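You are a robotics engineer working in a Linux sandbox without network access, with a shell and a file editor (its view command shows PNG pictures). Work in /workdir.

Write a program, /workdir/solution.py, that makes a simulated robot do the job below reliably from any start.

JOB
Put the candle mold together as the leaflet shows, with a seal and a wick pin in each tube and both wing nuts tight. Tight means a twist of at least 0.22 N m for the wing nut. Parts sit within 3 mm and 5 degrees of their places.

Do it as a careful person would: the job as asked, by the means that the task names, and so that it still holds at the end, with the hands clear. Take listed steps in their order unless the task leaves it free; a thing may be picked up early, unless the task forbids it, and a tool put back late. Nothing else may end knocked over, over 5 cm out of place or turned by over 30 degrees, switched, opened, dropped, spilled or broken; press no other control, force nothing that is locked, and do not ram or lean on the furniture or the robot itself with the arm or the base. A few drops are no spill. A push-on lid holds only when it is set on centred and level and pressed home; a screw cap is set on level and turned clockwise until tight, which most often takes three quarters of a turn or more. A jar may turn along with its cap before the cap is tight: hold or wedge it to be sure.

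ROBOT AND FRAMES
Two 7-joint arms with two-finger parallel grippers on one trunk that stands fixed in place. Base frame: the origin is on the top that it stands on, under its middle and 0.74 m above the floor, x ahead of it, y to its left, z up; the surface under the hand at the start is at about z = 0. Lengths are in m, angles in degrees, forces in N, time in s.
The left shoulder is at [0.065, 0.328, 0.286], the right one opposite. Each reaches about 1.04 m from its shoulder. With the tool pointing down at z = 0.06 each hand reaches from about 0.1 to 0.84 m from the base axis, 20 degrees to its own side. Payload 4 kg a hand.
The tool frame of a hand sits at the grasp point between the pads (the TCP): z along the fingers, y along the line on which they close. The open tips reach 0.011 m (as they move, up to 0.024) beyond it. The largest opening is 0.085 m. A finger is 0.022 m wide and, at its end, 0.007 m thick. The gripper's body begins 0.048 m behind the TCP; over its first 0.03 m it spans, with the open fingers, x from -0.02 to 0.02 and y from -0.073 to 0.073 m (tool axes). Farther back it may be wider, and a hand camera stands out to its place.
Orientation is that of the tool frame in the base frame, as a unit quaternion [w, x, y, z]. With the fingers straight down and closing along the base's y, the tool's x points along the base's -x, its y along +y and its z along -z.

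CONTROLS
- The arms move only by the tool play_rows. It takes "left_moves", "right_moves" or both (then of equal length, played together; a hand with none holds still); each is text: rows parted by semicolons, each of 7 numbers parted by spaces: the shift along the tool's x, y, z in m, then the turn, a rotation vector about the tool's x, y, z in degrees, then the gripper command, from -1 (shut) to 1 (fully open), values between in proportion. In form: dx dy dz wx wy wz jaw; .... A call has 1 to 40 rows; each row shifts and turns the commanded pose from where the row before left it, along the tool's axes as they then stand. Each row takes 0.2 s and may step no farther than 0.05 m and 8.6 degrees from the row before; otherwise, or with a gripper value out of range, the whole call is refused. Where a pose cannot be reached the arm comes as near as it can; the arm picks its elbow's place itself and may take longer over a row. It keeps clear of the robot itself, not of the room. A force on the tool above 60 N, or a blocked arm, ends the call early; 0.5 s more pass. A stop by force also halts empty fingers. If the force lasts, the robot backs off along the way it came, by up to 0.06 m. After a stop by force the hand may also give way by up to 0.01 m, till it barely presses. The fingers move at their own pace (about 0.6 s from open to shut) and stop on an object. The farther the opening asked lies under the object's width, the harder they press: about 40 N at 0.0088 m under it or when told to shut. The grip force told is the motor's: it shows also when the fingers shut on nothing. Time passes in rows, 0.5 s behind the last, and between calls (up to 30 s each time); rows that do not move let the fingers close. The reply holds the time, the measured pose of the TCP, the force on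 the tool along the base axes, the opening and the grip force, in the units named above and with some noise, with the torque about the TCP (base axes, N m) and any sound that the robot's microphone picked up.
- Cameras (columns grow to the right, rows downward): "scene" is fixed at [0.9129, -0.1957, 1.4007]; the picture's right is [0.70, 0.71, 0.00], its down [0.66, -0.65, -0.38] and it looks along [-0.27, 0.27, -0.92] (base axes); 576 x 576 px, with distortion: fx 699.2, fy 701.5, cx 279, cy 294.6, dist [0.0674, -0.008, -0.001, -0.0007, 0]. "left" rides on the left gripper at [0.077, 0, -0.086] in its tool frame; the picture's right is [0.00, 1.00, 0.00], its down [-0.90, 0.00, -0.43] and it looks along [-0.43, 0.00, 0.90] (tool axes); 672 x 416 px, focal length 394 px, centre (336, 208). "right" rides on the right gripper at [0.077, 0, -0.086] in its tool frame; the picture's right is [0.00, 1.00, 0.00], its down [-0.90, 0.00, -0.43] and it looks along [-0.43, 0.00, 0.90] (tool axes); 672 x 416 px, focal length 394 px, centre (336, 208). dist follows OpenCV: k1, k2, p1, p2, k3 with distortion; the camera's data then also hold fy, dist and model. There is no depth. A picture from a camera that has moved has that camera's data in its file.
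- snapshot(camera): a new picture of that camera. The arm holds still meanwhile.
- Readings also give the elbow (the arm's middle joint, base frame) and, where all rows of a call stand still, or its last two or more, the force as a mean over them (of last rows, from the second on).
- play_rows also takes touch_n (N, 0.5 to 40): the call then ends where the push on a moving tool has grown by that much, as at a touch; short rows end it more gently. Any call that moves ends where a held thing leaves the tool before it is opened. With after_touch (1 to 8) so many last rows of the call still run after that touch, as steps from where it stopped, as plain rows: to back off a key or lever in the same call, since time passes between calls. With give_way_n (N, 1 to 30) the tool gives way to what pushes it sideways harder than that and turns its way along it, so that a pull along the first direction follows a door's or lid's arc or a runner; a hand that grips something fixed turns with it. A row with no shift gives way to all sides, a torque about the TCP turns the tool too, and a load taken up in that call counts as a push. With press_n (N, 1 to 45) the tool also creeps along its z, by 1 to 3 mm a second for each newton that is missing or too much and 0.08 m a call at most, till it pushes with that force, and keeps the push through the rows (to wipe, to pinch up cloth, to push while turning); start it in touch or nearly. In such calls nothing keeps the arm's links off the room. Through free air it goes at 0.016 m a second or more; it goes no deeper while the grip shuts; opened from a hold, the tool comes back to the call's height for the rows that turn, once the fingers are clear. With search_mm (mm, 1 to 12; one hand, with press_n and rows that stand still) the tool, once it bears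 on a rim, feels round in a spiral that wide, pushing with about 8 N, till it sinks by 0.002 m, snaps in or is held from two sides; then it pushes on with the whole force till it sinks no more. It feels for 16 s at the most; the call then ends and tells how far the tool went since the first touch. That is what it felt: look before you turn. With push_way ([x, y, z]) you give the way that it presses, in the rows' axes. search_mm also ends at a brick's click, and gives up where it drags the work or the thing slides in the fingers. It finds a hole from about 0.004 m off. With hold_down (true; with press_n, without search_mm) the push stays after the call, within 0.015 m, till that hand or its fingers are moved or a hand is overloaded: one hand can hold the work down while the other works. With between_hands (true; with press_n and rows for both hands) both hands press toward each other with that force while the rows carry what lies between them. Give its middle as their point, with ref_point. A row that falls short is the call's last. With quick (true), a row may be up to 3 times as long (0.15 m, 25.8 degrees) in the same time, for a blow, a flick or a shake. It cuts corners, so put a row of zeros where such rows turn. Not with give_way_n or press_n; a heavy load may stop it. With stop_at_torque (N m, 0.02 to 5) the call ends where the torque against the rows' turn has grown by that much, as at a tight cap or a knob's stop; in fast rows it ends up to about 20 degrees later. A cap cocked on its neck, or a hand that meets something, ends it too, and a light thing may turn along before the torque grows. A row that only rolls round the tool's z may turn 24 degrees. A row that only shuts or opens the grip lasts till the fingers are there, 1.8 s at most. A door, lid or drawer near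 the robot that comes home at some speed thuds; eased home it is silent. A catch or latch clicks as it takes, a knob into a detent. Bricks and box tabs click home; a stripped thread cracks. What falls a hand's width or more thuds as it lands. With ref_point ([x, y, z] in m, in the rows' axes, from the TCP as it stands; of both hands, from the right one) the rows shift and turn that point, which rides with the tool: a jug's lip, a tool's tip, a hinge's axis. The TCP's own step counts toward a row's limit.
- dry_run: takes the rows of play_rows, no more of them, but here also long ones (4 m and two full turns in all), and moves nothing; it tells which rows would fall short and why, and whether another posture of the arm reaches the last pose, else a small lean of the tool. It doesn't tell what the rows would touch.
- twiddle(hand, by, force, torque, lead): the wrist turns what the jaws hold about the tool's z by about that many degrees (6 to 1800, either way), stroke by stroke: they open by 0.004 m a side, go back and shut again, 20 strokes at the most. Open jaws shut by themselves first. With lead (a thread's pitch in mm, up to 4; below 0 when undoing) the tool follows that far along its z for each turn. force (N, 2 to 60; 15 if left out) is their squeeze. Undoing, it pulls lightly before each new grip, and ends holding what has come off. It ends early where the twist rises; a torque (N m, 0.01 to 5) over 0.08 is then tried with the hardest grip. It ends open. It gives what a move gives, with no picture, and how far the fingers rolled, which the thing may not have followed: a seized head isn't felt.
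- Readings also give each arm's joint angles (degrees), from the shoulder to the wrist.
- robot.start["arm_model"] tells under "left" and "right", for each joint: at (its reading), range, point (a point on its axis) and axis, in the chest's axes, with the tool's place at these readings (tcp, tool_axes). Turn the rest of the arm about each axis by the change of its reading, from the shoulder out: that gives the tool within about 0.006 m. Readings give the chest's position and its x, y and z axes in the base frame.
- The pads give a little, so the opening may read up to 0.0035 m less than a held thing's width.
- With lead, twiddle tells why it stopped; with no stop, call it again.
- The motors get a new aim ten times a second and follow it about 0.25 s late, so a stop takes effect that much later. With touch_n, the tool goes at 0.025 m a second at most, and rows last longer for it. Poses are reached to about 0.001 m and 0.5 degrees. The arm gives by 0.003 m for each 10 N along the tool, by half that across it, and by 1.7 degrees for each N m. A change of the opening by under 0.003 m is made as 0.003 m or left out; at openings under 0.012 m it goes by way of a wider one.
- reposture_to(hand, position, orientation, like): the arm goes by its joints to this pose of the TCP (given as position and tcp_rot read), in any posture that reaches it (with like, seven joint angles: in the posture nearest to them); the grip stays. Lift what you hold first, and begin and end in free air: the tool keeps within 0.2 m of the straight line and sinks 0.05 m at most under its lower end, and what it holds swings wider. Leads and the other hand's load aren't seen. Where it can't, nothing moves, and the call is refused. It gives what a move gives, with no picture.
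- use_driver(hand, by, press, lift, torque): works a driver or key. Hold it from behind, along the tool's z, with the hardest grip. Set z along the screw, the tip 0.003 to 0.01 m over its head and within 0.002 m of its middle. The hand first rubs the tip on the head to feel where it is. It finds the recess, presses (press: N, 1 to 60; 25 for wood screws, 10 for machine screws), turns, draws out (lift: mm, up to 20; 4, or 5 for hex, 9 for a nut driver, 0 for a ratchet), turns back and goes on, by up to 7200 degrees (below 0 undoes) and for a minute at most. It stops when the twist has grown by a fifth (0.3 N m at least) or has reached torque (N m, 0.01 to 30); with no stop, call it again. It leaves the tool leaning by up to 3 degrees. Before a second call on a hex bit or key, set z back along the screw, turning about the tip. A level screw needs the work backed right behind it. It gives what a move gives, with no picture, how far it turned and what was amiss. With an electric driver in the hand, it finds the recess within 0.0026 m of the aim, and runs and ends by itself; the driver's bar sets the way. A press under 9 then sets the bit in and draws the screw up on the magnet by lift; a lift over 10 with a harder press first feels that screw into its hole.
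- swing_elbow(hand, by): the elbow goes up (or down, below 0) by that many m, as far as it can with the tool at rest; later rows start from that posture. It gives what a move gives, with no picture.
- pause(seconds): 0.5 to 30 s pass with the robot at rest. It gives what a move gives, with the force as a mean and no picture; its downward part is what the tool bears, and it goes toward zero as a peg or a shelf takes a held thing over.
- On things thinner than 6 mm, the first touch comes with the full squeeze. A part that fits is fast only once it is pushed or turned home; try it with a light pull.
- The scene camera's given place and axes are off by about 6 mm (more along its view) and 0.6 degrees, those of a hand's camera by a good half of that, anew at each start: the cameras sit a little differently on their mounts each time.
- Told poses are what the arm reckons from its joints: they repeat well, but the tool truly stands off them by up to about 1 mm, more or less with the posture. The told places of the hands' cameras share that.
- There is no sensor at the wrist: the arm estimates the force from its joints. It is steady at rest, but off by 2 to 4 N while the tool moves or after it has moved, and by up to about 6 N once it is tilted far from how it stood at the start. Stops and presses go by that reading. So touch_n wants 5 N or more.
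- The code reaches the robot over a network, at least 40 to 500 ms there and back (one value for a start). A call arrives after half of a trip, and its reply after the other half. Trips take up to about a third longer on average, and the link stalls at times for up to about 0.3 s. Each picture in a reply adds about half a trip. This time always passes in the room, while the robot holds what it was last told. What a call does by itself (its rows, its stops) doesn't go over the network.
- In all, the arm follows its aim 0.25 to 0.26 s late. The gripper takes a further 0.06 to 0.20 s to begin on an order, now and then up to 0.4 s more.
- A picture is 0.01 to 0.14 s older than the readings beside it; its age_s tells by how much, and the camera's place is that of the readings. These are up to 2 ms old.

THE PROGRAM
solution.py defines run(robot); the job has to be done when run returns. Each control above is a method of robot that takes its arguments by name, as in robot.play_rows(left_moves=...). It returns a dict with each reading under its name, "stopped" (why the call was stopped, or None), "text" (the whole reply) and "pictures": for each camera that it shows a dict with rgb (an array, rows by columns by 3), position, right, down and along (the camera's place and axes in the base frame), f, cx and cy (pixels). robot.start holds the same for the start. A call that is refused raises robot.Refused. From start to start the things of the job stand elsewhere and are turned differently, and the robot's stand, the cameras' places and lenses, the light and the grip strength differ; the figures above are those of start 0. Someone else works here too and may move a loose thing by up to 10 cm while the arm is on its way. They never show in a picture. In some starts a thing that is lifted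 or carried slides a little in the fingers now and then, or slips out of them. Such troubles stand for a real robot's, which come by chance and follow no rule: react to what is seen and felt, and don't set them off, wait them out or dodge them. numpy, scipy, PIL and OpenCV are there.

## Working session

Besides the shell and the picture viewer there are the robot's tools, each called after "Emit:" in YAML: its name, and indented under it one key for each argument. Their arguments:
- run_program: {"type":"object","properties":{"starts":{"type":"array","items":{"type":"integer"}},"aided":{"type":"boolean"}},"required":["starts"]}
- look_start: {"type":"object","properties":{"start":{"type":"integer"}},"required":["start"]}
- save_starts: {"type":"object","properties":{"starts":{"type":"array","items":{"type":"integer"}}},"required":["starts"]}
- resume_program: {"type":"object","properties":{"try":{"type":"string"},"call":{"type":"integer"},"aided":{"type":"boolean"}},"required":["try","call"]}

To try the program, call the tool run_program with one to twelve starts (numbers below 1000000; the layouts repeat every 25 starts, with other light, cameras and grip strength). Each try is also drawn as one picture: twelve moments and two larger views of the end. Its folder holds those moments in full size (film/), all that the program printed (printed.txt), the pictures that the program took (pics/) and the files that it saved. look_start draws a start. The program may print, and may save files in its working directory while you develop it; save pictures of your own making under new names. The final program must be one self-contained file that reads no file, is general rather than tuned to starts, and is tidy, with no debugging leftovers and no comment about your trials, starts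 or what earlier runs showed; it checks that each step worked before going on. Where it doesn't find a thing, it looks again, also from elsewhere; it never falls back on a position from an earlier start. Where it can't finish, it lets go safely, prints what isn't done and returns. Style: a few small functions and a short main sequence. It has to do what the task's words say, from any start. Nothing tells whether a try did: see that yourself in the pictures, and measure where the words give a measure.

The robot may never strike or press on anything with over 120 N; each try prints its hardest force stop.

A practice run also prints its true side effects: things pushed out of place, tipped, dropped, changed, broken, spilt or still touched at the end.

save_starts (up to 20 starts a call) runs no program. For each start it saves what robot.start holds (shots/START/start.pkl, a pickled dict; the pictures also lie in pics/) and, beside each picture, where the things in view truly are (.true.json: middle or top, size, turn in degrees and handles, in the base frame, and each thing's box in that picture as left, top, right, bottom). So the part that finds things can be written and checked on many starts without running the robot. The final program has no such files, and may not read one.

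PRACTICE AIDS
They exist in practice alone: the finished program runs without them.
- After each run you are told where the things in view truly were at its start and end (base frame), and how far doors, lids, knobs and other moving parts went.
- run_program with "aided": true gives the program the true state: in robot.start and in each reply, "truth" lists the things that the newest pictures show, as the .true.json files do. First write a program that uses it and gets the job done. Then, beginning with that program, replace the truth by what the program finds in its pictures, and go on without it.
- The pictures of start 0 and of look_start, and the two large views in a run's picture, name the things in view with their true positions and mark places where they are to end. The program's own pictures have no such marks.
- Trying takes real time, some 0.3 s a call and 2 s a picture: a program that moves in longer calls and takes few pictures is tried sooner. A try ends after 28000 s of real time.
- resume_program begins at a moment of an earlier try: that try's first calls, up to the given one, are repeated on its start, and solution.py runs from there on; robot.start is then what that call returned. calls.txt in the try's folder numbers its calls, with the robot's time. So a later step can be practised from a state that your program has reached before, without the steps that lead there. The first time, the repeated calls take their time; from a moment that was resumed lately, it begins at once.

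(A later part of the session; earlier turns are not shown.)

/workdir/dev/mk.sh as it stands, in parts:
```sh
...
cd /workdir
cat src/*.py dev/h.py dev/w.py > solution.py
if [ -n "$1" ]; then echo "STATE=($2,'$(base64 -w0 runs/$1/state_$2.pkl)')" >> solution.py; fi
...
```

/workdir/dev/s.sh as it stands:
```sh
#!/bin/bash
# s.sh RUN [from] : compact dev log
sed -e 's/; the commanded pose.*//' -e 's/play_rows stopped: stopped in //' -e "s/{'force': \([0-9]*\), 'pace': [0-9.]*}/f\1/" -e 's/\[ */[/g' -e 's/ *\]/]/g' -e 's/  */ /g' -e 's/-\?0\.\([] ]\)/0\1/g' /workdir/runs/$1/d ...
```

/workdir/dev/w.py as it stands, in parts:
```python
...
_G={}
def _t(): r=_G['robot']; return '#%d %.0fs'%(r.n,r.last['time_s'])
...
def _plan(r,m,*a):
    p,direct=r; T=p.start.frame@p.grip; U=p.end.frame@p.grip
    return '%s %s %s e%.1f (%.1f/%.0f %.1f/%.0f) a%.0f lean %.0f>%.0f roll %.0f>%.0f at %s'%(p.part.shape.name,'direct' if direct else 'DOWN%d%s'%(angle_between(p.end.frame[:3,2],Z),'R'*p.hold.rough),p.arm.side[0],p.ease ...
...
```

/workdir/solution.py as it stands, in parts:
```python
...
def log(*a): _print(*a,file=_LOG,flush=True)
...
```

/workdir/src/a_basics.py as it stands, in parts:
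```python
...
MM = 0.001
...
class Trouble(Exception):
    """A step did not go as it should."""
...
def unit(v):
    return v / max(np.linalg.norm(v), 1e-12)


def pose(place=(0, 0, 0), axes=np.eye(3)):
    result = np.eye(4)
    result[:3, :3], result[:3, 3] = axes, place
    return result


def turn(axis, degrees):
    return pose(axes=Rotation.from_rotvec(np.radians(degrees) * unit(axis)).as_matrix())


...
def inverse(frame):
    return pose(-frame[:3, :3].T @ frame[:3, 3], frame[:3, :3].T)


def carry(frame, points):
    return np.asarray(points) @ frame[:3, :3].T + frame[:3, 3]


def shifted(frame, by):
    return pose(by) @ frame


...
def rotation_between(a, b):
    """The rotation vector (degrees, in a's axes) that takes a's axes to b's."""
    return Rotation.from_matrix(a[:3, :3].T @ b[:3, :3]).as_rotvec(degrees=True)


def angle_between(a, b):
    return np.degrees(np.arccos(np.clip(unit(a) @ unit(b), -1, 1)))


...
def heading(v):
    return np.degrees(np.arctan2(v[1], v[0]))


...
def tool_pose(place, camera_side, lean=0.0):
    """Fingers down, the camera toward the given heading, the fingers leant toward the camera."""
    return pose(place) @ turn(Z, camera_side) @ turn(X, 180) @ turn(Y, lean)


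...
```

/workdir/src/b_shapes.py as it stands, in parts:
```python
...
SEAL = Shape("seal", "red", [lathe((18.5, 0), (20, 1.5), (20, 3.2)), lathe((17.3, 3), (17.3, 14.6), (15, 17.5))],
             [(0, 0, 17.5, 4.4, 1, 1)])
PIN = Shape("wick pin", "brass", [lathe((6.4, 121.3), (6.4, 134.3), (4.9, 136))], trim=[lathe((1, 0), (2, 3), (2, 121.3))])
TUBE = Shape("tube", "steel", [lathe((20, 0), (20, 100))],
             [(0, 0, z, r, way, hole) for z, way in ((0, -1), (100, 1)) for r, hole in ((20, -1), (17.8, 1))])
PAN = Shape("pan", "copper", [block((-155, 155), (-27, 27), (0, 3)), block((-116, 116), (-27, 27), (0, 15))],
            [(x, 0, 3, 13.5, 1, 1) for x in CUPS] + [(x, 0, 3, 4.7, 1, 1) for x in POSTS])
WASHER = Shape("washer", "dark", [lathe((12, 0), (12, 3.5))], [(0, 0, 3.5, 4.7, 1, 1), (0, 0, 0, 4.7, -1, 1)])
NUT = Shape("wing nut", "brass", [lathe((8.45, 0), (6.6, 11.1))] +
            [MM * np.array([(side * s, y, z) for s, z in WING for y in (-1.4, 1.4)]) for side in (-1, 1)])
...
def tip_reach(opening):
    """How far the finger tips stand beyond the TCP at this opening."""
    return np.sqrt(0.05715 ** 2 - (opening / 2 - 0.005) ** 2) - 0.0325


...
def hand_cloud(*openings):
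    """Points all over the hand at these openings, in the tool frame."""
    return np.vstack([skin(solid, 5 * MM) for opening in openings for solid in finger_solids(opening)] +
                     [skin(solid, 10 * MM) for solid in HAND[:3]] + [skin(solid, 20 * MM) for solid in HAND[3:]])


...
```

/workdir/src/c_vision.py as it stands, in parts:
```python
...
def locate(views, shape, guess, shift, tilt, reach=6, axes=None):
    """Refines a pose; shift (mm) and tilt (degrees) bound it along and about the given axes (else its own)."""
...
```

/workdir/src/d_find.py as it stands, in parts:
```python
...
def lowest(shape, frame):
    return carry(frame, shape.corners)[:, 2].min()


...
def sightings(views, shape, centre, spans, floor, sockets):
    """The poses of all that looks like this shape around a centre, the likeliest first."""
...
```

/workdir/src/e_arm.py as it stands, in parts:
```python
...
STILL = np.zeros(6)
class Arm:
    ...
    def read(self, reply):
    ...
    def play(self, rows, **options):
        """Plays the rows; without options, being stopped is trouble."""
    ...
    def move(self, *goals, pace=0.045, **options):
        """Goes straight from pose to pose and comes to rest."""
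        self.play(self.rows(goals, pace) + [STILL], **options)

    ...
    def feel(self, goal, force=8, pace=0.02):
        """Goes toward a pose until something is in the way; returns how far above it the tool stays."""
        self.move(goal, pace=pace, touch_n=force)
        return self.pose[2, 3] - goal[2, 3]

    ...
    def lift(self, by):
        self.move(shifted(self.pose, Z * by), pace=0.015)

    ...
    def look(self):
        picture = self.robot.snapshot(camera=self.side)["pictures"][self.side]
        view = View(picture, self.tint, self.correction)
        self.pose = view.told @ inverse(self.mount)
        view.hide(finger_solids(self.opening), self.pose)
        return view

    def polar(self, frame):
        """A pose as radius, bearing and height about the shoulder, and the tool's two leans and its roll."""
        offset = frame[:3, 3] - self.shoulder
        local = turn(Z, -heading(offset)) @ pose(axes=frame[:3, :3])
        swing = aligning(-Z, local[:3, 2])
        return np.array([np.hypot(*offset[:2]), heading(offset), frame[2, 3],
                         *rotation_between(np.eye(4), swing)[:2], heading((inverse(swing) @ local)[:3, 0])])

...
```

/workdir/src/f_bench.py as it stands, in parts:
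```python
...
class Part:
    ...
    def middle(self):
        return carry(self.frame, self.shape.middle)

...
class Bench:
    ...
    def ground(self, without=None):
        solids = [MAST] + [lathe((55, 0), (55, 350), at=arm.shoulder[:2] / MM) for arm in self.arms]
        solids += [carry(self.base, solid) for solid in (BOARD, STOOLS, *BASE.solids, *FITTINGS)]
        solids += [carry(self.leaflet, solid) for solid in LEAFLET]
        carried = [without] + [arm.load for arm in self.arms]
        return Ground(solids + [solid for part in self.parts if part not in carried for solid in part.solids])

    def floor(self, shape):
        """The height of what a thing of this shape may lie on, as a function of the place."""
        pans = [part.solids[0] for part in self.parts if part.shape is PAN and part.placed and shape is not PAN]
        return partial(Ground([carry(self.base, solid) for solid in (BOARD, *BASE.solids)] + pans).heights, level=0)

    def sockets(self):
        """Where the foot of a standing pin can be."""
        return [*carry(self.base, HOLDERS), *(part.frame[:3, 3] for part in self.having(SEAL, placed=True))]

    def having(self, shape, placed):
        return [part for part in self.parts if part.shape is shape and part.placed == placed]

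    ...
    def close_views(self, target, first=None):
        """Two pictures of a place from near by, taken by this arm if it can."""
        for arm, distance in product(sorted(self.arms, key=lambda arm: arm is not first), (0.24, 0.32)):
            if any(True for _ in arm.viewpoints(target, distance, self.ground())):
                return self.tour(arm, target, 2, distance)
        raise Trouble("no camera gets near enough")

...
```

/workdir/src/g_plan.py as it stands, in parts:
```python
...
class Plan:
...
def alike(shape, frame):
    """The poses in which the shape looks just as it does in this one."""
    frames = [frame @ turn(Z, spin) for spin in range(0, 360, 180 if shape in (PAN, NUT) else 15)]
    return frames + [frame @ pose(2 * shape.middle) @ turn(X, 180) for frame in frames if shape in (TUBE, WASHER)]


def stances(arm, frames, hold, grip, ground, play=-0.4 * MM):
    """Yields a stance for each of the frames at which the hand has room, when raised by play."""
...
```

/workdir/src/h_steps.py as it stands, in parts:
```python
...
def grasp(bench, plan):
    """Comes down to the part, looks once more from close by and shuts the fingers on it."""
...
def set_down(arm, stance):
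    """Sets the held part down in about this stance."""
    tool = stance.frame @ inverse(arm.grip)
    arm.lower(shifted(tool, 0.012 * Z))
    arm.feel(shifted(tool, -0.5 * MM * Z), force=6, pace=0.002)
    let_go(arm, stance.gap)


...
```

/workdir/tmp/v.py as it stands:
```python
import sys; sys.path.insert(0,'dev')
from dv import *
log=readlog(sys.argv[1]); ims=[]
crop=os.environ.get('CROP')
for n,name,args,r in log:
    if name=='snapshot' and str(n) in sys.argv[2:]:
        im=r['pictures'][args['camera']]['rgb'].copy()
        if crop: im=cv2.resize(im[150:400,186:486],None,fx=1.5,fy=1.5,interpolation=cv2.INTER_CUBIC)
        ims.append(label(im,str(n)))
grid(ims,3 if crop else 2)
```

View /workdir/tmp/o.png

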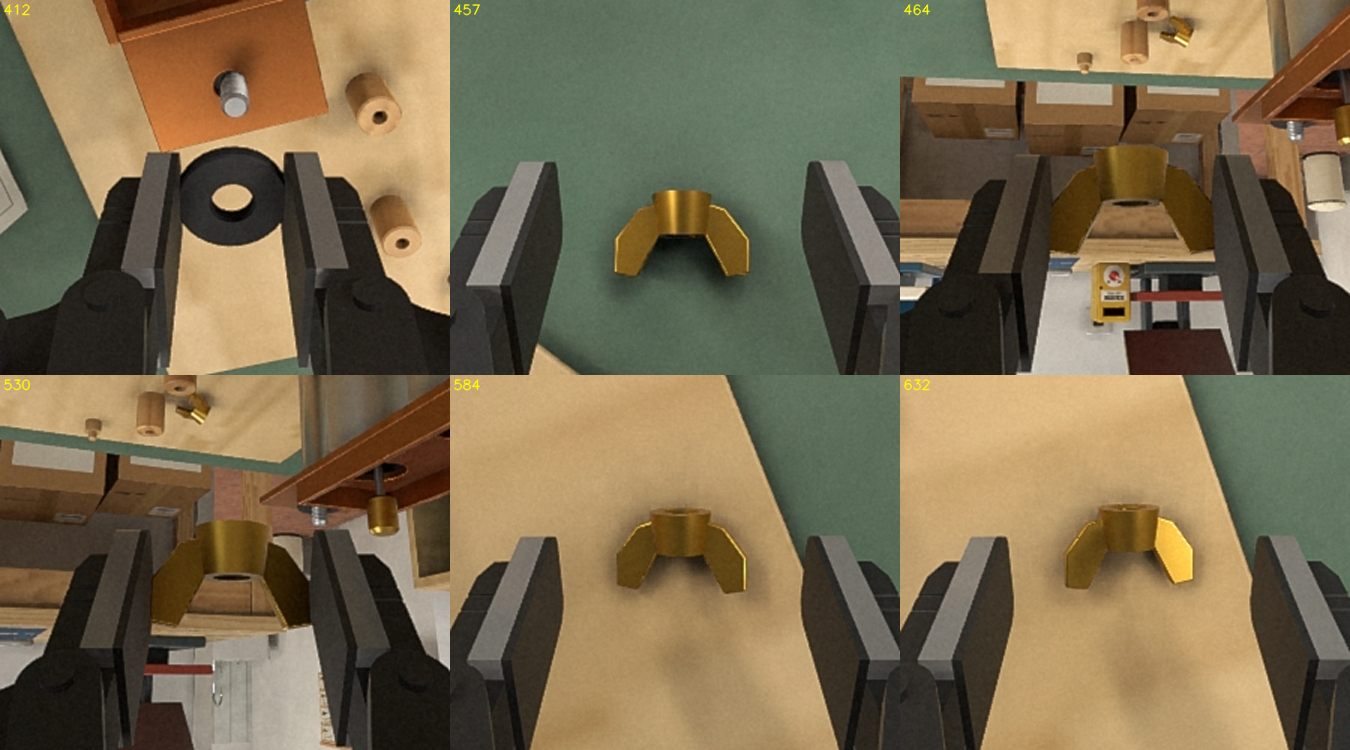

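```bash
cd /workdir && cat > dev/ed.py <<'E'
def sub(f,a,b,n=1):
    f={'a':'src/a_basics.py','b':'src/b_shapes.py','c':'src/c_vision.py','d':'src/d_find.py','e':'src/e_arm.py','f':'src/f_bench.py','g':'src/g_plan.py','h':'src/h_steps.py','w':'dev/w.py'}.get(f,f)
    s=open(f).read()
    if isinstance(a,tuple):
        i=s.index(a[0]); j=s.index(a[1],i) if a[1] else len(s); s=s[:i]+b+s[j:]
    else:
        assert s.count(a)>=1,(f,a); s=s.replace(a,b) if n==0 else s.replace(a,b,n)
    open(f,'w').write(s)
E
PYTHONPATH=dev python - <<'E'
from ed import sub
sub('g',('@dataclass(eq=False)\nclass Hold','@dataclass\nclass Stance'),'''@dataclass(eq=False)
class Hold:
    """The pads close on a width at a height on an axis, that spot lying at one of depths behind their tips (mm)."""
    height: float
    depths: tuple
    width: float
    squeeze: float = 0.0
    spins: tuple = (90,)
    lean: float = 165
    axis: np.ndarray = field(default_factory=pose)
    rough: bool = False

    def grip(self, spin, lean, slide, depth):
        """A pose of the tool in the part's frame; slide is how far off the pads' middle the spot lies."""
        tool = self.axis @ tool_pose(Z * self.height * MM, spin, lean)
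        return tool @ pose([slide * MM, 0, depth * MM - tip_reach(self.width * MM)])

    def grips(self):
        """Lists (cost, grip), the plainest first."""
        choices = product(self.spins, np.arange(-self.lean, self.lean + 1, 7.5), (0, 4, -4, 7, -7), self.depths)
        return sorted(((abs(lean) / 15 + abs(slide) / 7 + 1.5 * self.depths.index(depth), self.grip(spin, lean, slide, depth))
                       for spin, lean, slide, depth in choices if lean or not slide), key=lambda item: item[0])

    def has(self, opening):
        """Whether this opening of the shut fingers tells that they hold the part."""
        return max(self.width - (13 if self.rough else 4.5), 2) < opening / MM < self.width + (16 if self.rough else 3)


HOLDS = {SEAL: Hold(10.8, (3.8, 2), 34.6, 31), PIN: Hold(127.8, (7.3, 5, 3), 12.8), TUBE: Hold(87.5, (12.5, 7), 40),
         PAN: Hold(8.5, (6.5, 4.3), 54, spins=(0,), lean=30), WASHER: Hold(1.75, (3.25, 1.05), 24, lean=45),
         NUT: Hold(17, (4.8, 2.6), 2.8, spins=(0,), lean=0)}
FINGER_TIPS = Hold(17.5, (0,), 0, lean=30)
SET_DOWN_TILTS = {SEAL: (0, 15, 100), PIN: (88,), TUBE: (0, 90), PAN: (0,), WASHER: (0,), NUT: (0, 10, 20, 28, 98)}


def across_wings(frame):
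    """The hold on a nut's wing tips, with the fingers closing level where it lies rolled over."""
    level = heading(frame[2, :3]) % 180 if abs(frame[2, 2]) < 0.8 else 90
    return Hold(16.5, (5.5, 4.3, 3), 36, spins=(float(np.clip(level, 70, 110)),))


def end_to_end(frame):
    """A rough hold along a lying nut's axis, good enough to shift it."""
    level = pose([*carry(frame, NUT.middle)[:2], lowest(NUT, frame)]) @ turn(Z, heading(frame[:3, 2]))
    return Hold(7, (6.2, 3.7, 1.2, -1.8, -3.8), 22, spins=(75, 90, 105, 255, 270, 285), lean=45,
                axis=inverse(frame) @ level, rough=True)


''')
sub('g','''for arm, lean in product(bench.arms, (-60, 60))
               for stance in stances(arm, alike(shape, frame), hold, hold.grip(90, lean, -4.5), ground))''','''for arm, side in product(bench.arms, (-1, 1)) for stance in
               stances(arm, alike(shape, frame), hold, hold.grip(90, 60 * side, -7 * side, hold.depths[-1]), ground))''')
sub('e',('        hinge = np.cross(unit(wrist - elbow)','    def links'),'''        hinge = np.cross(frame[:3, 2], unit(wrist - elbow))
        return (hinge @ across > 0.25 and angle_between(wrist - elbow, frame[:3, 2]) < 108
                and angle_between(hinge, frame[:3, 1]) < 155 and abs(self.polar(frame)[5]) < 150)

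''')
sub('h','''        height = arm.feel(shifted(tool, -0.02 * Z), force=force, pace=0.0015) - 0.02
        arm.move(shifted(tool, 0.008 * Z))''','''        arm.feel(shifted(tool, -0.02 * Z), force=force, pace=0.0015)
        height = carry(arm.pose, hand_cloud(0.0))[:, 2].min() - seal.frame[2, 3] - SEAL.height
        arm.move(shifted(tool, 0.012 * Z))''')
sub('h','''    arm.move(shifted(tool, 0.008 * Z))
    for force''','''    arm.move(shifted(tool, 0.012 * Z))
    for force''')
sub('w',"return '%s %s %s e%.1f","c=carry(inverse(p.grip)@p.hold.axis,Z*p.hold.height*MM)\n    return 's%.0f/d%.1f '%(c[0]/MM,(tip_reach(p.hold.width*MM)-c[2])/MM)+'%s %s %s e%.1f")
E
sed -i 's/seen\[\$4 \$5 \$6 \$7\]/seen[$4 $5 $6 $7 $8 $9]/' dev/s.sh
cat > dev/x3.py <<'E'

def assemble(bench):
    R=_G['robot']
    def watch(arm,tag,n=5):
        g0=arm.grip; out=[]
        for k in range(n):
            v=arm.look(); f,s=locate([v],NUT,arm.pose@arm.grip,2,6,8); arm.grip=inverse(arm.pose)@f
            out.append('%s%s'%(np.round((arm.grip-g0)[:3,3]*1000,1),np.round(rotation_between(g0,arm.grip)).astype(int)))
            try: arm.play([np.array([0,d,0,0,0,0]) for d in [.004,.004,-.004,-.004]*6]+[STILL])
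            except Trouble: out.append('LOST'); break
        log(_t(),'WATCH',tag,' '.join(out))
        if out[-1]=='LOST': raise Trouble('lost')
    for nut in bench.having(NUT,False):
        for lo,hi,sq in ((0,20,33.5),(0,20,0),(30,50,33.5),(30,50,0)):
            try:
                views=bench.close_views(nut.middle)
                F=sightings(views,NUT,pose([*nut.middle[:2],0]),(.04,.04),bench.floor(NUT),bench.sockets())
                if not F: log('no sighting'); break
                nut.frame=F[0]; hold=across_wings(nut.frame); hold.squeeze=sq; ground=bench.ground(without=nut); best=None
                for arm in bench.arms:
                    for cost,grip in hold.grips():
                        cost-=angle_between(grip[:3,2],-Z)/15
                        for st in stances(arm,alike(NUT,nut.frame),hold,grip,ground):
                            if lo<=angle_between((st.frame@grip)[:3,2],-Z)<=hi and (lo==0 or angle_between(grip[:3,2],-Z)<85) and (not best or st.ease-cost>best.ease): best=Plan(st.ease-cost,arm,nut,hold,grip,st,st)
                    if best: break
                if not best: log('no plan',lo); continue
                log(_plan((best,False),None),'spin %.0f tilt %.0f'%(hold.spins[0],angle_between(nut.frame[:3,2],Z)))
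                grasp(bench,best); arm=best.arm; arm.lift(.015); watch(arm,(lo,sq)); set_down(arm,best.start)
            except Trouble as e:
                log('T',e)
                for arm in bench.arms:
                    arm.load=None
                    if arm.pose[2,3]<.2: arm.lift(.04)
E
dev/mk.sh; cat dev/x3.py >> solution.py
```

```text
(no output)
```

Emit:
run_program:
  starts: [0,5,9,13,15,16]
  aided: true

```text
start 0: the program ran to its end; ended at 373 s after 160 calls; force stops 0; side effects: none; picture: runs/021_start0/film.png
truly, at the start (base frame, m): mold tube middle [0.356, 0.04, 0.059], turned 52.0 degrees; rubber seal middle [0.437, -0.082, 0.018], turned 9.0 degrees; wick pin middle [0.424, -0.01, 0.077], turned 52.0 degrees; mold tube middle [0.226, -0.064, 0.059], turned -116.0 degrees; rubber seal middle [0.328, -0.023, 0.018], turned -26.0 degrees; wick pin middle [0.376, -0.076, 0.077], turned 52.0 degrees; mold tube middle [0.742, 0.578, 0.05], turned 23.0 degrees; rubber seal middle [0.751, 0.129, 0.009], turned -163.0 degrees; wick pin middle [0.686, 0.33, 0.077], turned 52.0 degrees; mold tube middle [0.738, 0.474, 0.059], turned -59.0 degrees; rubber seal middle [0.614, 0.523, 0.014], turned 70.0 degrees; wick pin middle [0.734, 0.392, 0.077], turned 52.0 degrees; pouring pan middle [0.602, 0.121, 0.025], turned 52.0 degrees; fiber washer middle [0.362, -0.148, 0.021], turned 52.0 degrees; fiber washer middle [0.803, 0.422, 0.021], turned 52.0 degrees; wing nut middle [0.287, -0.194, 0.007], turned 175.0 degrees
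truly, at the end (base frame, m): mold tube middle [0.356, 0.04, 0.059], turned 52.0 degrees; rubber seal middle [0.437, -0.082, 0.018], turned 9.0 degrees; wick pin middle [0.424, -0.01, 0.077], turned 52.0 degrees; mold tube middle [0.226, -0.064, 0.059], turned -116.0 degrees; rubber seal middle [0.328, -0.023, 0.018], turned -26.0 degrees; wick pin middle [0.376, -0.076, 0.077], turned 52.0 degrees; mold tube middle [0.742, 0.578, 0.05], turned 23.0 degrees; rubber seal middle [0.751, 0.129, 0.009], turned -163.0 degrees; wick pin middle [0.686, 0.33, 0.077], turned 52.0 degrees; mold tube middle [0.738, 0.474, 0.059], turned -59.0 degrees; rubber seal middle [0.614, 0.523, 0.014], turned 70.0 degrees; wick pin middle [0.734, 0.392, 0.077], turned 52.0 degrees; pouring pan middle [0.602, 0.121, 0.025], turned 52.0 degrees; fiber washer middle [0.362, -0.148, 0.021], turned 52.0 degrees; fiber washer middle [0.803, 0.422, 0.021], turned 52.0 degrees; wing nut middle [0.282, -0.195, 0.007], turned 174.0 degrees
The mold is together and both wing nuts are tight.

start 5: the program ran to its end; ended at 303 s after 132 calls; force stops 0; side effects: none; picture: runs/021_start5/film.png
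truly, at the start (base frame, m): mold tube middle [0.114, -0.173, 0.019], turned -44.0 degrees; rubber seal middle [0.262, -0.085, 0.018], turned -17.0 degrees; wick pin middle [0.363, -0.069, 0.077], turned 46.0 degrees; mold tube middle [0.33, -0.172, 0.059], turned 58.0 degrees; wick pin middle [0.307, -0.129, 0.077], turned 46.0 degrees; mold tube middle [0.826, 0.378, 0.05], turned 169.0 degrees; rubber seal middle [0.606, -0.059, 0.009], turned 101.0 degrees; wick pin middle [0.661, 0.241, 0.077], turned 46.0 degrees; mold tube middle [0.651, 0.419, 0.059], turned 70.0 degrees; rubber seal middle [0.864, 0.317, 0.014], turned -164.0 degrees; wick pin middle [0.715, 0.297, 0.077], turned 46.0 degrees; pouring pan middle [0.554, 0.043, 0.025], turned 46.0 degrees; fiber washer middle [0.286, -0.199, 0.021], turned 46.0 degrees; fiber washer middle [0.787, 0.319, 0.021], turned 46.0 degrees; wing nut middle [0.193, -0.058, 0.015], turned -74.0 degrees; wing nut middle [0.798, 0.148, 0.007], turned 147.0 degrees
truly, at the end (base frame, m): mold tube middle [0.114, -0.173, 0.019], turned -44.0 degrees; rubber seal middle [0.262, -0.085, 0.018], turned -17.0 degrees; wick pin middle [0.363, -0.069, 0.077], turned 46.0 degrees; mold tube middle [0.33, -0.172, 0.059], turned 58.0 degrees; rubber seal middle [0.264, 0.019, 0.018], turned -135.0 degrees; wick pin middle [0.307, -0.129, 0.077], turned 46.0 degrees; mold tube middle [0.826, 0.378, 0.05], turned 169.0 degrees; rubber seal middle [0.606, -0.059, 0.009], turned 101.0 degrees; wick pin middle [0.661, 0.241, 0.077], turned 46.0 degrees; mold tube middle [0.651, 0.419, 0.059], turned 70.0 degrees; rubber seal middle [0.864, 0.317, 0.014], turned -164.0 degrees; wick pin middle [0.715, 0.297, 0.077], turned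 46.0 degrees; pouring pan middle [0.554, 0.043, 0.025], turned 46.0 degrees; fiber washer middle [0.286, -0.199, 0.021], turned 46.0 degrees; fiber washer middle [0.787, 0.319, 0.021], turned 46.0 degrees; wing nut middle [0.192, -0.058, 0.015], turned -74.0 degrees
The mold is together and both wing nuts are tight.

start 9: the program ran to its end; ended at 406 s after 175 calls; force stops 0; side effects: none; picture: runs/021_start9/film.png
truly, at the start (base frame, m): mold tube middle [0.305, -0.389, 0.05], turned 158.0 degrees; rubber seal middle [0.556, -0.245, 0.018], turned -79.0 degrees; wick pin middle [0.459, -0.145, 0.077], turned 81.0 degrees; mold tube middle [0.357, -0.191, 0.059], turned -108.0 degrees; rubber seal middle [0.483, -0.378, 0.009], turned 176.0 degrees; wick pin middle [0.449, -0.226, 0.077], turned 81.0 degrees; mold tube middle [0.699, 0.182, 0.05], turned 53.0 degrees; rubber seal middle [0.388, 0.412, 0.018], turned 5.0 degrees; wick pin middle [0.524, 0.28, 0.077], turned 81.0 degrees; mold tube middle [0.703, 0.271, 0.05], turned 103.0 degrees; rubber seal middle [0.44, 0.473, 0.018], turned 1.0 degrees; wick pin middle [0.536, 0.358, 0.077], turned 81.0 degrees; pouring pan middle [0.551, 0.057, 0.025], turned 81.0 degrees; fiber washer middle [0.472, -0.295, 0.021], turned 81.0 degrees; fiber washer middle [0.582, 0.417, 0.021], turned 81.0 degrees; wing nut middle [0.346, -0.26, 0.015], turned -164.0 degrees
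truly, at the end (base frame, m): mold tube middle [0.305, -0.389, 0.05], turned 158.0 degrees; rubber seal middle [0.556, -0.245, 0.018], turned -79.0 degrees; wick pin middle [0.46, -0.145, 0.077], turned 81.0 degrees; mold tube middle [0.357, -0.191, 0.059], turned -108.0 degrees; rubber seal middle [0.483, -0.378, 0.009], turned 176.0 degrees; wick pin middle [0.449, -0.226, 0.077], turned 81.0 degrees; mold tube middle [0.699, 0.182, 0.05], turned 53.0 degrees; rubber seal middle [0.388, 0.412, 0.018], turned 5.0 degrees; wick pin middle [0.524, 0.28, 0.077], turned 81.0 degrees; mold tube middle [0.703, 0.271, 0.05], turned 103.0 degrees; rubber seal middle [0.44, 0.473, 0.018], turned 1.0 degrees; wick pin middle [0.536, 0.358, 0.077], turned 81.0 degrees; pouring pan middle [0.551, 0.057, 0.025], turned 81.0 degrees; fiber washer middle [0.472, -0.295, 0.021], turned 81.0 degrees; fiber washer middle [0.582, 0.417, 0.021], turned 81.0 degrees; wing nut middle [0.347, -0.258, 0.015], turned -163.0 degrees
The mold is together and both wing nuts are tight.

start 13: the program ran to its end; ended at 399 s after 186 calls; force stops 0; side effects: none; picture: runs/021_start13/film.png
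truly, at the start (base frame, m): mold tube middle [0.264, 0.032, 0.059], turned -112.0 degrees; rubber seal middle [0.247, -0.163, 0.018], turned -14.0 degrees; wick pin middle [0.383, -0.038, 0.077], turned 52.0 degrees; mold tube middle [0.311, -0.032, 0.059], turned -107.0 degrees; rubber seal middle [0.179, -0.109, 0.018], turned -74.0 degrees; wick pin middle [0.335, -0.104, 0.077], turned 52.0 degrees; mold tube middle [0.597, 0.495, 0.059], turned 151.0 degrees; rubber seal middle [0.686, 0.05, 0.009], turned 68.0 degrees; wick pin middle [0.647, 0.301, 0.077], turned 52.0 degrees; mold tube middle [0.792, 0.224, 0.05], turned -77.0 degrees; rubber seal middle [0.842, 0.375, 0.018], turned -109.0 degrees; wick pin middle [0.694, 0.363, 0.077], turned 52.0 degrees; pouring pan middle [0.562, 0.093, 0.025], turned 52.0 degrees; fiber washer middle [0.321, -0.176, 0.021], turned 52.0 degrees; fiber washer middle [0.763, 0.392, 0.021], turned 52.0 degrees; wing nut middle [0.387, -0.186, 0.016], turned -57.0 degrees
truly, at the end (base frame, m): mold tube middle [0.264, 0.032, 0.059], turned -112.0 degrees; rubber seal middle [0.247, -0.163, 0.018], turned -14.0 degrees; wick pin middle [0.383, -0.038, 0.077], turned 52.0 degrees; mold tube middle [0.311, -0.032, 0.059], turned -107.0 degrees; rubber seal middle [0.179, -0.109, 0.018], turned -74.0 degrees; wick pin middle [0.335, -0.104, 0.077], turned 52.0 degrees; mold tube middle [0.597, 0.495, 0.059], turned 151.0 degrees; rubber seal middle [0.686, 0.05, 0.009], turned 68.0 degrees; wick pin middle [0.646, 0.301, 0.077], turned 52.0 degrees; mold tube middle [0.792, 0.224, 0.05], turned -77.0 degrees; rubber seal middle [0.842, 0.375, 0.018], turned -109.0 degrees; wick pin middle [0.694, 0.363, 0.077],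 turned 52.0 degrees; pouring pan middle [0.562, 0.093, 0.025], turned 52.0 degrees; fiber washer middle [0.321, -0.176, 0.021], turned 52.0 degrees; fiber washer middle [0.763, 0.392, 0.021], turned 52.0 degrees; wing nut middle [0.391, -0.19, 0.016], turned -31.0 degrees
The mold is together and both wing nuts are tight.

start 15: the program ran to its end; ended at 510 s after 215 calls; force stops 0; side effects: none; picture: runs/021_start15/film.png
truly, at the start (base frame, m): mold tube middle [0.239, -0.048, 0.059], turned -89.0 degrees; rubber seal middle [0.064, -0.155, 0.009], turned -69.0 degrees; wick pin middle [0.289, -0.089, 0.077], turned 44.0 degrees; mold tube middle [0.171, -0.084, 0.059], turned 44.0 degrees; rubber seal middle [0.114, -0.219, 0.009], turned -15.0 degrees; wick pin middle [0.231, -0.147, 0.077], turned 44.0 degrees; mold tube middle [0.512, 0.306, 0.059], turned -179.0 degrees; rubber seal middle [0.732, 0.15, 0.013], turned 119.0 degrees; wick pin middle [0.599, 0.208, 0.077], turned 44.0 degrees; mold tube middle [0.492, 0.417, 0.019], turned 43.0 degrees; rubber seal middle [0.805, 0.185, 0.009], turned 139.0 degrees; wick pin middle [0.656, 0.262, 0.077], turned 44.0 degrees; pouring pan middle [0.503, 0.014, 0.025], turned -122.0 degrees; fiber washer middle [0.207, -0.216, 0.021], turned 44.0 degrees; fiber washer middle [0.728, 0.281, 0.021], turned 44.0 degrees; wing nut middle [0.286, -0.2, 0.015], turned 87.0 degrees
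truly, at the end (base frame, m): mold tube middle [0.239, -0.048, 0.059], turned -89.0 degrees; rubber seal middle [0.064, -0.155, 0.009], turned -69.0 degrees; wick pin middle [0.289, -0.089, 0.077], turned 44.0 degrees; mold tube middle [0.171, -0.084, 0.059], turned 44.0 degrees; rubber seal middle [0.114, -0.219, 0.009], turned -15.0 degrees; wick pin middle [0.231, -0.147, 0.077], turned 44.0 degrees; mold tube middle [0.512, 0.306, 0.059], turned -179.0 degrees; rubber seal middle [0.732, 0.15, 0.013], turned 119.0 degrees; wick pin middle [0.599, 0.208, 0.077], turned 44.0 degrees; mold tube middle [0.492, 0.417, 0.019], turned 43.0 degrees; rubber seal middle [0.805, 0.185, 0.009], turned 139.0 degrees; wick pin middle [0.656, 0.262, 0.077], turned 44.0 degrees; pouring pan middle [0.503, 0.014, 0.025], turned -122.0 degrees; fiber washer middle [0.207, -0.216, 0.021], turned 44.0 degrees; fiber washer middle [0.728, 0.281, 0.021], turned 44.0 degrees; wing nut middle [0.29, -0.199, 0.015], turned 90.0 degrees
The mold is together and both wing nuts are tight.

start 16: the program ran to its end; ended at 497 s after 200 calls; force stops 0; side effects: none; picture: runs/021_start16/film.png
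truly, at the start (base frame, m): mold tube middle [0.538, -0.173, 0.059], turned 89.0 degrees; rubber seal middle [0.489, -0.244, 0.018], turned 92.0 degrees; wick pin middle [0.449, -0.152, 0.077], turned 76.0 degrees; mold tube middle [0.498, -0.388, 0.05], turned -22.0 degrees; rubber seal middle [0.325, -0.301, 0.018], turned 158.0 degrees; wick pin middle [0.431, -0.232, 0.077], turned 76.0 degrees; mold tube middle [0.67, 0.045, 0.05], turned -12.0 degrees; rubber seal middle [0.495, 0.325, 0.018], turned -170.0 degrees; wick pin middle [0.552, 0.265, 0.077], turned 76.0 degrees; mold tube middle [0.717, 0.259, 0.05], turned -46.0 degrees; rubber seal middle [0.687, 0.114, 0.009], turned -14.0 degrees; wick pin middle [0.571, 0.341, 0.077], turned 76.0 degrees; pouring pan middle [0.55, 0.047, 0.025], turned -99.0 degrees; fiber washer middle [0.447, -0.303, 0.021], turned 76.0 degrees; fiber washer middle [0.622, 0.395, 0.021], turned 76.0 degrees; wing nut middle [0.355, -0.37, 0.007], turned 111.0 degrees
truly, at the end (base frame, m): mold tube middle [0.538, -0.173, 0.059], turned 89.0 degrees; rubber seal middle [0.489, -0.244, 0.018], turned 92.0 degrees; wick pin middle [0.449, -0.152, 0.077], turned 76.0 degrees; mold tube middle [0.498, -0.388, 0.05], turned -22.0 degrees; rubber seal middle [0.325, -0.301, 0.018], turned 158.0 degrees; wick pin middle [0.431, -0.232, 0.077], turned 76.0 degrees; mold tube middle [0.67, 0.045, 0.05], turned -12.0 degrees; rubber seal middle [0.495, 0.325, 0.018], turned -170.0 degrees; wick pin middle [0.552, 0.265, 0.077], turned 76.0 degrees; mold tube middle [0.717, 0.259, 0.05], turned -46.0 degrees; rubber seal middle [0.687, 0.114, 0.009], turned -14.0 degrees; wick pin middle [0.571, 0.341, 0.077], turned 76.0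 degrees; pouring pan middle [0.55, 0.047, 0.025], turned -99.0 degrees; fiber washer middle [0.447, -0.303, 0.021], turned 76.0 degrees; fiber washer middle [0.622, 0.395, 0.021], turned 76.0 degrees; wing nut middle [0.36, -0.371, 0.007], turned 103.0 degrees
The mold is together and both wing nuts are tight.
```

```bash
cd /workdir; for s in 0 5 9 13 15 16; do echo "== $s"; dev/s.sh 021_start$s | grep -E "WATCH|^s|^T|^no|recog|Error|SHORT" | sed -e 's/wing nut DOWN[0-9]* //' -e 's/roll.*\] spin/spin/'; done
```

```text
== 0
#56 110s recognise 19 views: seal 4 wick pin 4 tube 4 pan 1 washer 2 wing nut 2
no plan 0
no plan 0
no plan 30
no plan 30
s0/d5.5 l e2.8 (2.8/16 2.8/16) a98 lean 3>3 spin 89 tilt 101
#93 200s WATCH (0, 33.5) [2.2 0.2 -1.2][1 0 0] [2.3 0.2 -1.3][0 0 -1] [2.3 0.2 -1.3][1 0 -1] [2.3 0.2 -1.3][1 0 0] [2.3 0.2 -1.3][0 0 0]
s0/d4.3 l e1.3 (2.8/16 2.8/16) a98 lean 3>3 spin 77 tilt 100
#118 258s WATCH (0, 0) [0.9 0.5 -0.4][0 -2 -2] [0.9 0.5 -0.4][0 -1 -2] [0.9 0.5 -0.4][0 -1 -2] [1. 0.5 -0.5][0 -1 -2] [1. 0.4 -0.5][0 -1 -2]
s7/d3.0 r e-1.8 (2.2/16 2.2/16) a68 lean 30>30 spin 90 tilt 98
T the wing nut is not where it was
s7/d3.0 r e-1.9 (2.1/16 2.1/16) a60 lean 37>37 spin 96 tilt 97
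#155 361s WATCH (30, 0) [1.7 1.2 -1.9][1 -1 -1] [2. 1.3 -2.4][1 -1 -2] [2.2 1.3 -2.6][1 -2 -2] [2.2 1.3 -2.6][1 -2 -2] [2.2 1.2 -2.6][1 -1 -2]
== 5
#49 97s travel SHORT d [23.9 6.2 1.] r [0.3 0.3 -6.6] [71.1, 53.8, -12.2, 22.5, 10.1, 103.8, 45.6]
#56 108s recognise 19 views: seal 4 wick pin 4 tube 4 pan 1 washer 2 wing nut 2
no plan 0
no plan 0
no plan 30
no plan 30
s0/d4.3 l e1.9 (3.4/16 3.4/16) a112 lean 0>0 spin 90 tilt 112
#93 205s WATCH (0, 33.5) [2. 0.2 -1.8][0 1 -1] [2.1 0.2 -2.][0 1 -1] [2.1 0.2 -2.][0 1 -1] [2.1 0.2 -2.][0 2 -1] [2.1 0.2 -2.][0 1 -1]
s0/d4.3 l e1.9 (3.4/16 3.4/16) a112 lean 0>0 spin 90 tilt 113
#119 272s WATCH (0, 0) [0.3 1.8 -2.][0 -2 1] [0.4 1.8 -2.1][0 -2 1] [0.4 1.8 -2.1][0 -2 1] [0.4 1.8 -2.1][0 -2 1] [0.4 1.8 -2.1][0 -2 1]
no plan 30
no plan 30
== 9
#56 110s recognise 19 views: seal 4 wick pin 4 tube 4 pan 1 washer 2 wing nut 2
s-4/d3.0 l e-2.2 (1.3/16 1.3/16) a112 lean 2>2 spin 90 tilt 114
#78 179s WATCH (0, 33.5) [0.9 -0.2 -1.1][0 0 0] [1. -0.2 -1.2][1 0 0] [1. -0.2 -1.2][1 0 0] [1. -0.2 -1.3][1 0 0] [1. -0.2 -1.3][1 0 0]
s-7/d4.3 l e-1.2 (1.3/16 1.3/16) a112 lean 2>2 spin 91 tilt 114
#103 241s WATCH (0, 0) [1.9 -0.5 -1.7][0 0 0] [2. -0.5 -1.9][0 0 0] [2.1 -0.5 -2.][0 0 0] [2.1 -0.5 -2.1][0 0 0] [2.1 -0.5 -2.][0 0 0]
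no plan 30
no plan 30
s-4/d3.0 l e0.2 (3.7/16 3.7/16) a112 lean 1>1 spin 90 tilt 114
#136 316s WATCH (0, 33.5) [0.9 0.6 -2.3][0 0 0] [1. 0.6 -2.5][0 0 0] [1.1 0.6 -2.6][0 0 0] [1.1 0.6 -2.6][0 0 0] [1.1 0.6 -2.6][0 0 0]
s-4/d3.0 l e0.2 (3.7/16 3.7/16) a112 lean 1>1 spin 90 tilt 114
#162 378s WATCH (0, 0) [1.2 -0.3 -2.3][0 -1 -1] [1.4 -0.3 -2.5][0 -1 -1] [1.4 -0.3 -2.6][0 0 -1] [1.4 -0.3 -2.6][0 0 -1] [1.4 -0.3 -2.6][0 -1 -1]
no plan 30
no plan 30
== 13
#56 102s recognise 19 views: seal 4 wick pin 4 tube 4 pan 1 washer 2 wing nut 2
s0/d3.0 l e-0.2 (2.8/16 2.8/16) a112 lean 2>2 spin 90 tilt 114
#77 163s WATCH (0, 33.5) [-1. -0.2 -0.1][-3 -1 0] [-1. -0.2 0][-3 -1 1] [-1. -0.2 0][-3 -1 1] [-1.1 -0.2 0][-3 -1 1] [-1. -0.2 0][-3 -1 1]
s0/d3.0 l e-0.2 (2.8/16 2.8/16) a112 lean 1>1 spin 90 tilt 114
#102 218s WATCH (0, 0) [-0.8 0.2 0.1][-3 -2 0] [-0.9 0.2 0.2][-3 -1 0] [-0.9 0.2 0.2][-3 -1 0] [-0.9 0.1 0.3][-3 -1 0] [-0.9 0.2 0.2][-3 -1 0]
no plan 30
no plan 30
s0/d5.5 l e3.4 (3.4/16 3.4/16) a98 lean 1>1 spin 101 tilt 98
#136 288s WATCH (0, 33.5) [0.6 0.4 -1.2][-1 -1 -1] [0.6 0.4 -1.4][-1 -1 -1] [0.6 0.4 -1.4][-1 -1 -1] [0.7 0.4 -1.4][-1 -1 -1] [0.7 0.4 -1.4][-1 -1 -1]
s0/d4.3 l e1.8 (3.3/16 3.3/16) a98 lean 3>3 spin 102 tilt 100
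#161 346s WATCH (0, 0) [0.7 -0.1 -1.5][-2 0 1] [0.7 -0.1 -1.6][-1 -1 0] [0.7 -0.1 -1.5][-1 -1 0] [0.8 -0.1 -1.7][-2 0 1] [0.8 -0.1 -1.6][-1 0 1]
s-7/d3.0 l e-1.2 (2.8/16 2.8/16) a68 lean 32>32 spin 102 tilt 100
#180 382s WATCH (30, 33.5) [0.9 0.9 -1.][-2 -1 -2] [1. 0.9 -1.3][-2 -1 -3] LOST
T lost
no plan 30
== 15
#56 118s recognise 19 views: seal 4 wick pin 4 tube 4 pan 1 washer 2 wing nut 2
s-4/d4.3 l e0.7 (2.8/16 2.8/16) a90 lean 8>8 spin 90 tilt 98
#77 183s WATCH (0, 33.5) [1.5 0.4 -1.7][0 0 1] [1.5 0.4 -1.9][1 0 1] [1.5 0.4 -1.8][0 0 1] [1.5 0.4 -1.8][0 0 1] [1.5 0.4 -1.9][1 0 1]
s-7/d4.3 l e1.1 (3.6/16 3.6/16) a90 lean 9>9 spin 87 tilt 99
#102 242s WATCH (0, 0) [1.7 0.3 -1.8][0 0 1] [1.8 0.3 -2.][-1 0 1] [1.8 0.3 -2.][-1 0 1] [1.8 0.3 -2.][0 0 1] [1.8 0.3 -2.][-1 0 2]
s-7/d3.0 l e-1.6 (2.4/16 2.4/16) a68 lean 30>30 spin 90 tilt 98
#127 299s WATCH (30, 33.5) [0.4 -0.4 0.7][0 0 9] [0.4 -0.4 0.8][0 0 9] [0.4 -0.4 0.7][0 0 9] [0.4 -0.4 0.8][0 0 9] [0.4 -0.4 0.8][0 0 9]
s-7/d4.3 l e-0.1 (2.4/16 2.4/16) a68 lean 30>30 spin 77 tilt 98
#152 358s WATCH (30, 0) [0.1 0.8 0.5][0 -1 -2] [0.1 0.8 0.6][1 -1 -2] [0.1 0.8 0.6][1 -1 -2] [0.1 0.8 0.6][1 -1 -2] [0.2 0.8 0.4][1 -1 -2]
s-0/d3.0 l e0.5 (3.5/16 3.5/16) a112 lean 2>2 spin 90 tilt 114
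#177 421s WATCH (0, 33.5) [-0.6 0.4 0.5][-2 0 2] [-0.7 0.3 0.6][-2 0 3] [-0.8 0.3 0.6][-2 0 3] [-0.8 0.3 0.6][-2 0 3] [-0.8 0.4 0.7][-2 0 3]
s0/d3.0 l e0.5 (3.5/16 3.5/16) a112 lean 1>1 spin 90 tilt 114
#202 483s WATCH (0, 0) [-0.3 0.2 0.8][-1 0 2] [-0.3 0.2 0.9][-1 0 2] [-0.3 0.2 1.][-1 0 3] [-0.3 0.2 0.9][-1 0 4] [-0.3 0.2 0.9][-1 0 4]
no plan 30
no plan 30
== 16
#6 25s travel SHORT d [4. -0.6 -0.9] r [-0.1 0 0.4] [36.6, 44.8, -9.8, 55.4, 7.1, 80.4, -59.0]
#56 111s recognise 19 views: seal 4 wick pin 4 tube 4 pan 1 washer 2 wing nut 2
s0/d3.0 l e0.7 (3.7/16 3.7/16) a105 lean 4>4 spin 79 tilt 101
#77 177s WATCH (0, 33.5) [0.9 -0.2 -1.2][-1 -1 0] [1. -0.2 -1.3][-1 -1 0] [1. -0.2 -1.3][-1 -1 0] [1. -0.2 -1.4][-1 -1 0] [1. -0.2 -1.4][-1 -1 0]
s0/d4.3 l e2.2 (3.7/16 3.7/16) a105 lean 2>2 spin 77 tilt 107
#102 236s WATCH (0, 0) [0.3 0 -0.5][-1 -1 -1] [0.4 0 -0.6][-1 -1 -1] [0.4 0 -0.6][-1 -1 -1] [0.4 0 -0.6][-1 -1 -1] [0.3 0 -0.5][-1 -1 -1]
no plan 30
no plan 30
s0/d4.3 r e1.3 (2.8/16 2.8/16) a98 lean 3>3 spin 91 tilt 101
#136 319s WATCH (0, 33.5) [0.6 0.2 -0.7][0 0 0] [0.6 0.2 -0.8][0 -1 0] [0.7 0.2 -0.8][0 -1 0] [0.7 0.2 -0.8][0 -1 0] [0.6 0.2 -0.8][0 -1 0]
#142 336s travel SHORT d [-4.3 -0.9 1.8] r [-0.2 -0.1 0.2] [58.7, 47.7, -8.8, 55.8, 6.1, 56.9, -58.7]
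s0/d5.5 r e1.9 (1.9/16 1.9/16) a98 lean 0>0 spin 90 tilt 98
#163 393s WATCH (0, 0) [-0.8 -0.8 -0.7][1 -1 6] [-0.8 -0.8 -0.7][1 -1 7] [-0.8 -0.8 -0.7][1 -1 7] [-0.8 -0.8 -0.8][1 -1 7] [-0.8 -0.8 -0.7][1 -1 7]
s7/d4.3 r e-1.1 (1.4/16 1.4/16) a68 lean 31>31 spin 75 tilt 98
#190 468s WATCH (30, 33.5) [0.3 0.1 -0.9][0 -2 -2] [0.4 0.1 -1.1][0 -2 -3] [0.4 0.1 -1.1][0 -2 -2] [0.4 0.1 -1.1][0 -2 -3] [0.5 0.1 -1.1][0 -2 -3]
no plan 30
```

```bash
cd /workdir && dev/s.sh 021_start0 | grep -B4 -A6 "^T the" | cut -c1-170; dev/s.sh 021_start13 | grep -B5 "^T lost" | cut -c1-170; n=$(grep "inspect TROUBLE" runs/021_start0/dev.txt | sed 's/#\([0-9]*\).*/\1/'); python tmp/v.py 021_start0 $n 141 146 154
```

```text
#122 264s set_down 
s7/d3.0 wing nut DOWN97 r e-1.8 (2.2/16 2.2/16) a68 lean 30>30 roll 52>52 at [0.284 -0.193 0.007] spin 90 tilt 98
#130 288s inspect TROUBLE the wing nut is not where it was
#130 288s grasp TROUBLE the wing nut is not where it was
T the wing nut is not where it was
s7/d3.0 wing nut DOWN96 r e-1.9 (2.1/16 2.1/16) a60 lean 37>37 roll 51>51 at [0.284 -0.193 0.006] spin 96 tilt 97
#141 326s inspect n1 [0.5, 0.66] 0.66 moved d [0.3 -1. 0.4] r [-2.7 2.2 -3.8] err [-0.3 -0.2 -0.6] tilt 99.0/98
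#144 331s grasp width 36.5 tool err d [0.4 0.7 0.7] r [0.2 0 0.4]
#155 361s WATCH (30, 0) [1.7 1.2 -1.9][1 -1 -1] [2. 1.3 -2.4][1 -1 -2] [2.2 1.3 -2.6][1 -2 -2] [2.2 1.3 -2.6][1 -2 -2] [2.2 1.2 -2.6][1 -1 -2]
#157 365s feel f6 above 1.4 xy [0 -0.1] F [-0.1 1.5 4.5] 
#159 367s set_down 
s-7/d3.0 wing nut DOWN99 l e-1.2 (2.8/16 2.8/16) a68 lean 32>32 roll 88>88 at [0.387 -0.187 0.016] spin 102 tilt 100
#172 370s inspect n1 [0.69, 0.78] 0.78 moved d [-0.3 0.2 -0.7] r [-1.3 1.3 2.1] err [0.1 0.5 -0.9] tilt 98.8/98
#175 374s grasp width 35.7 tool err d [0.3 -0.5 0.7] r [-0.3 0 0.1]
 #180 row 5 (left hand): the held thing left the tool
#180 382s WATCH (30, 33.5) [0.9 0.9 -1.][-2 -1 -2] [1. 0.9 -1.3][-2 -1 -3] LOST
T lost
```

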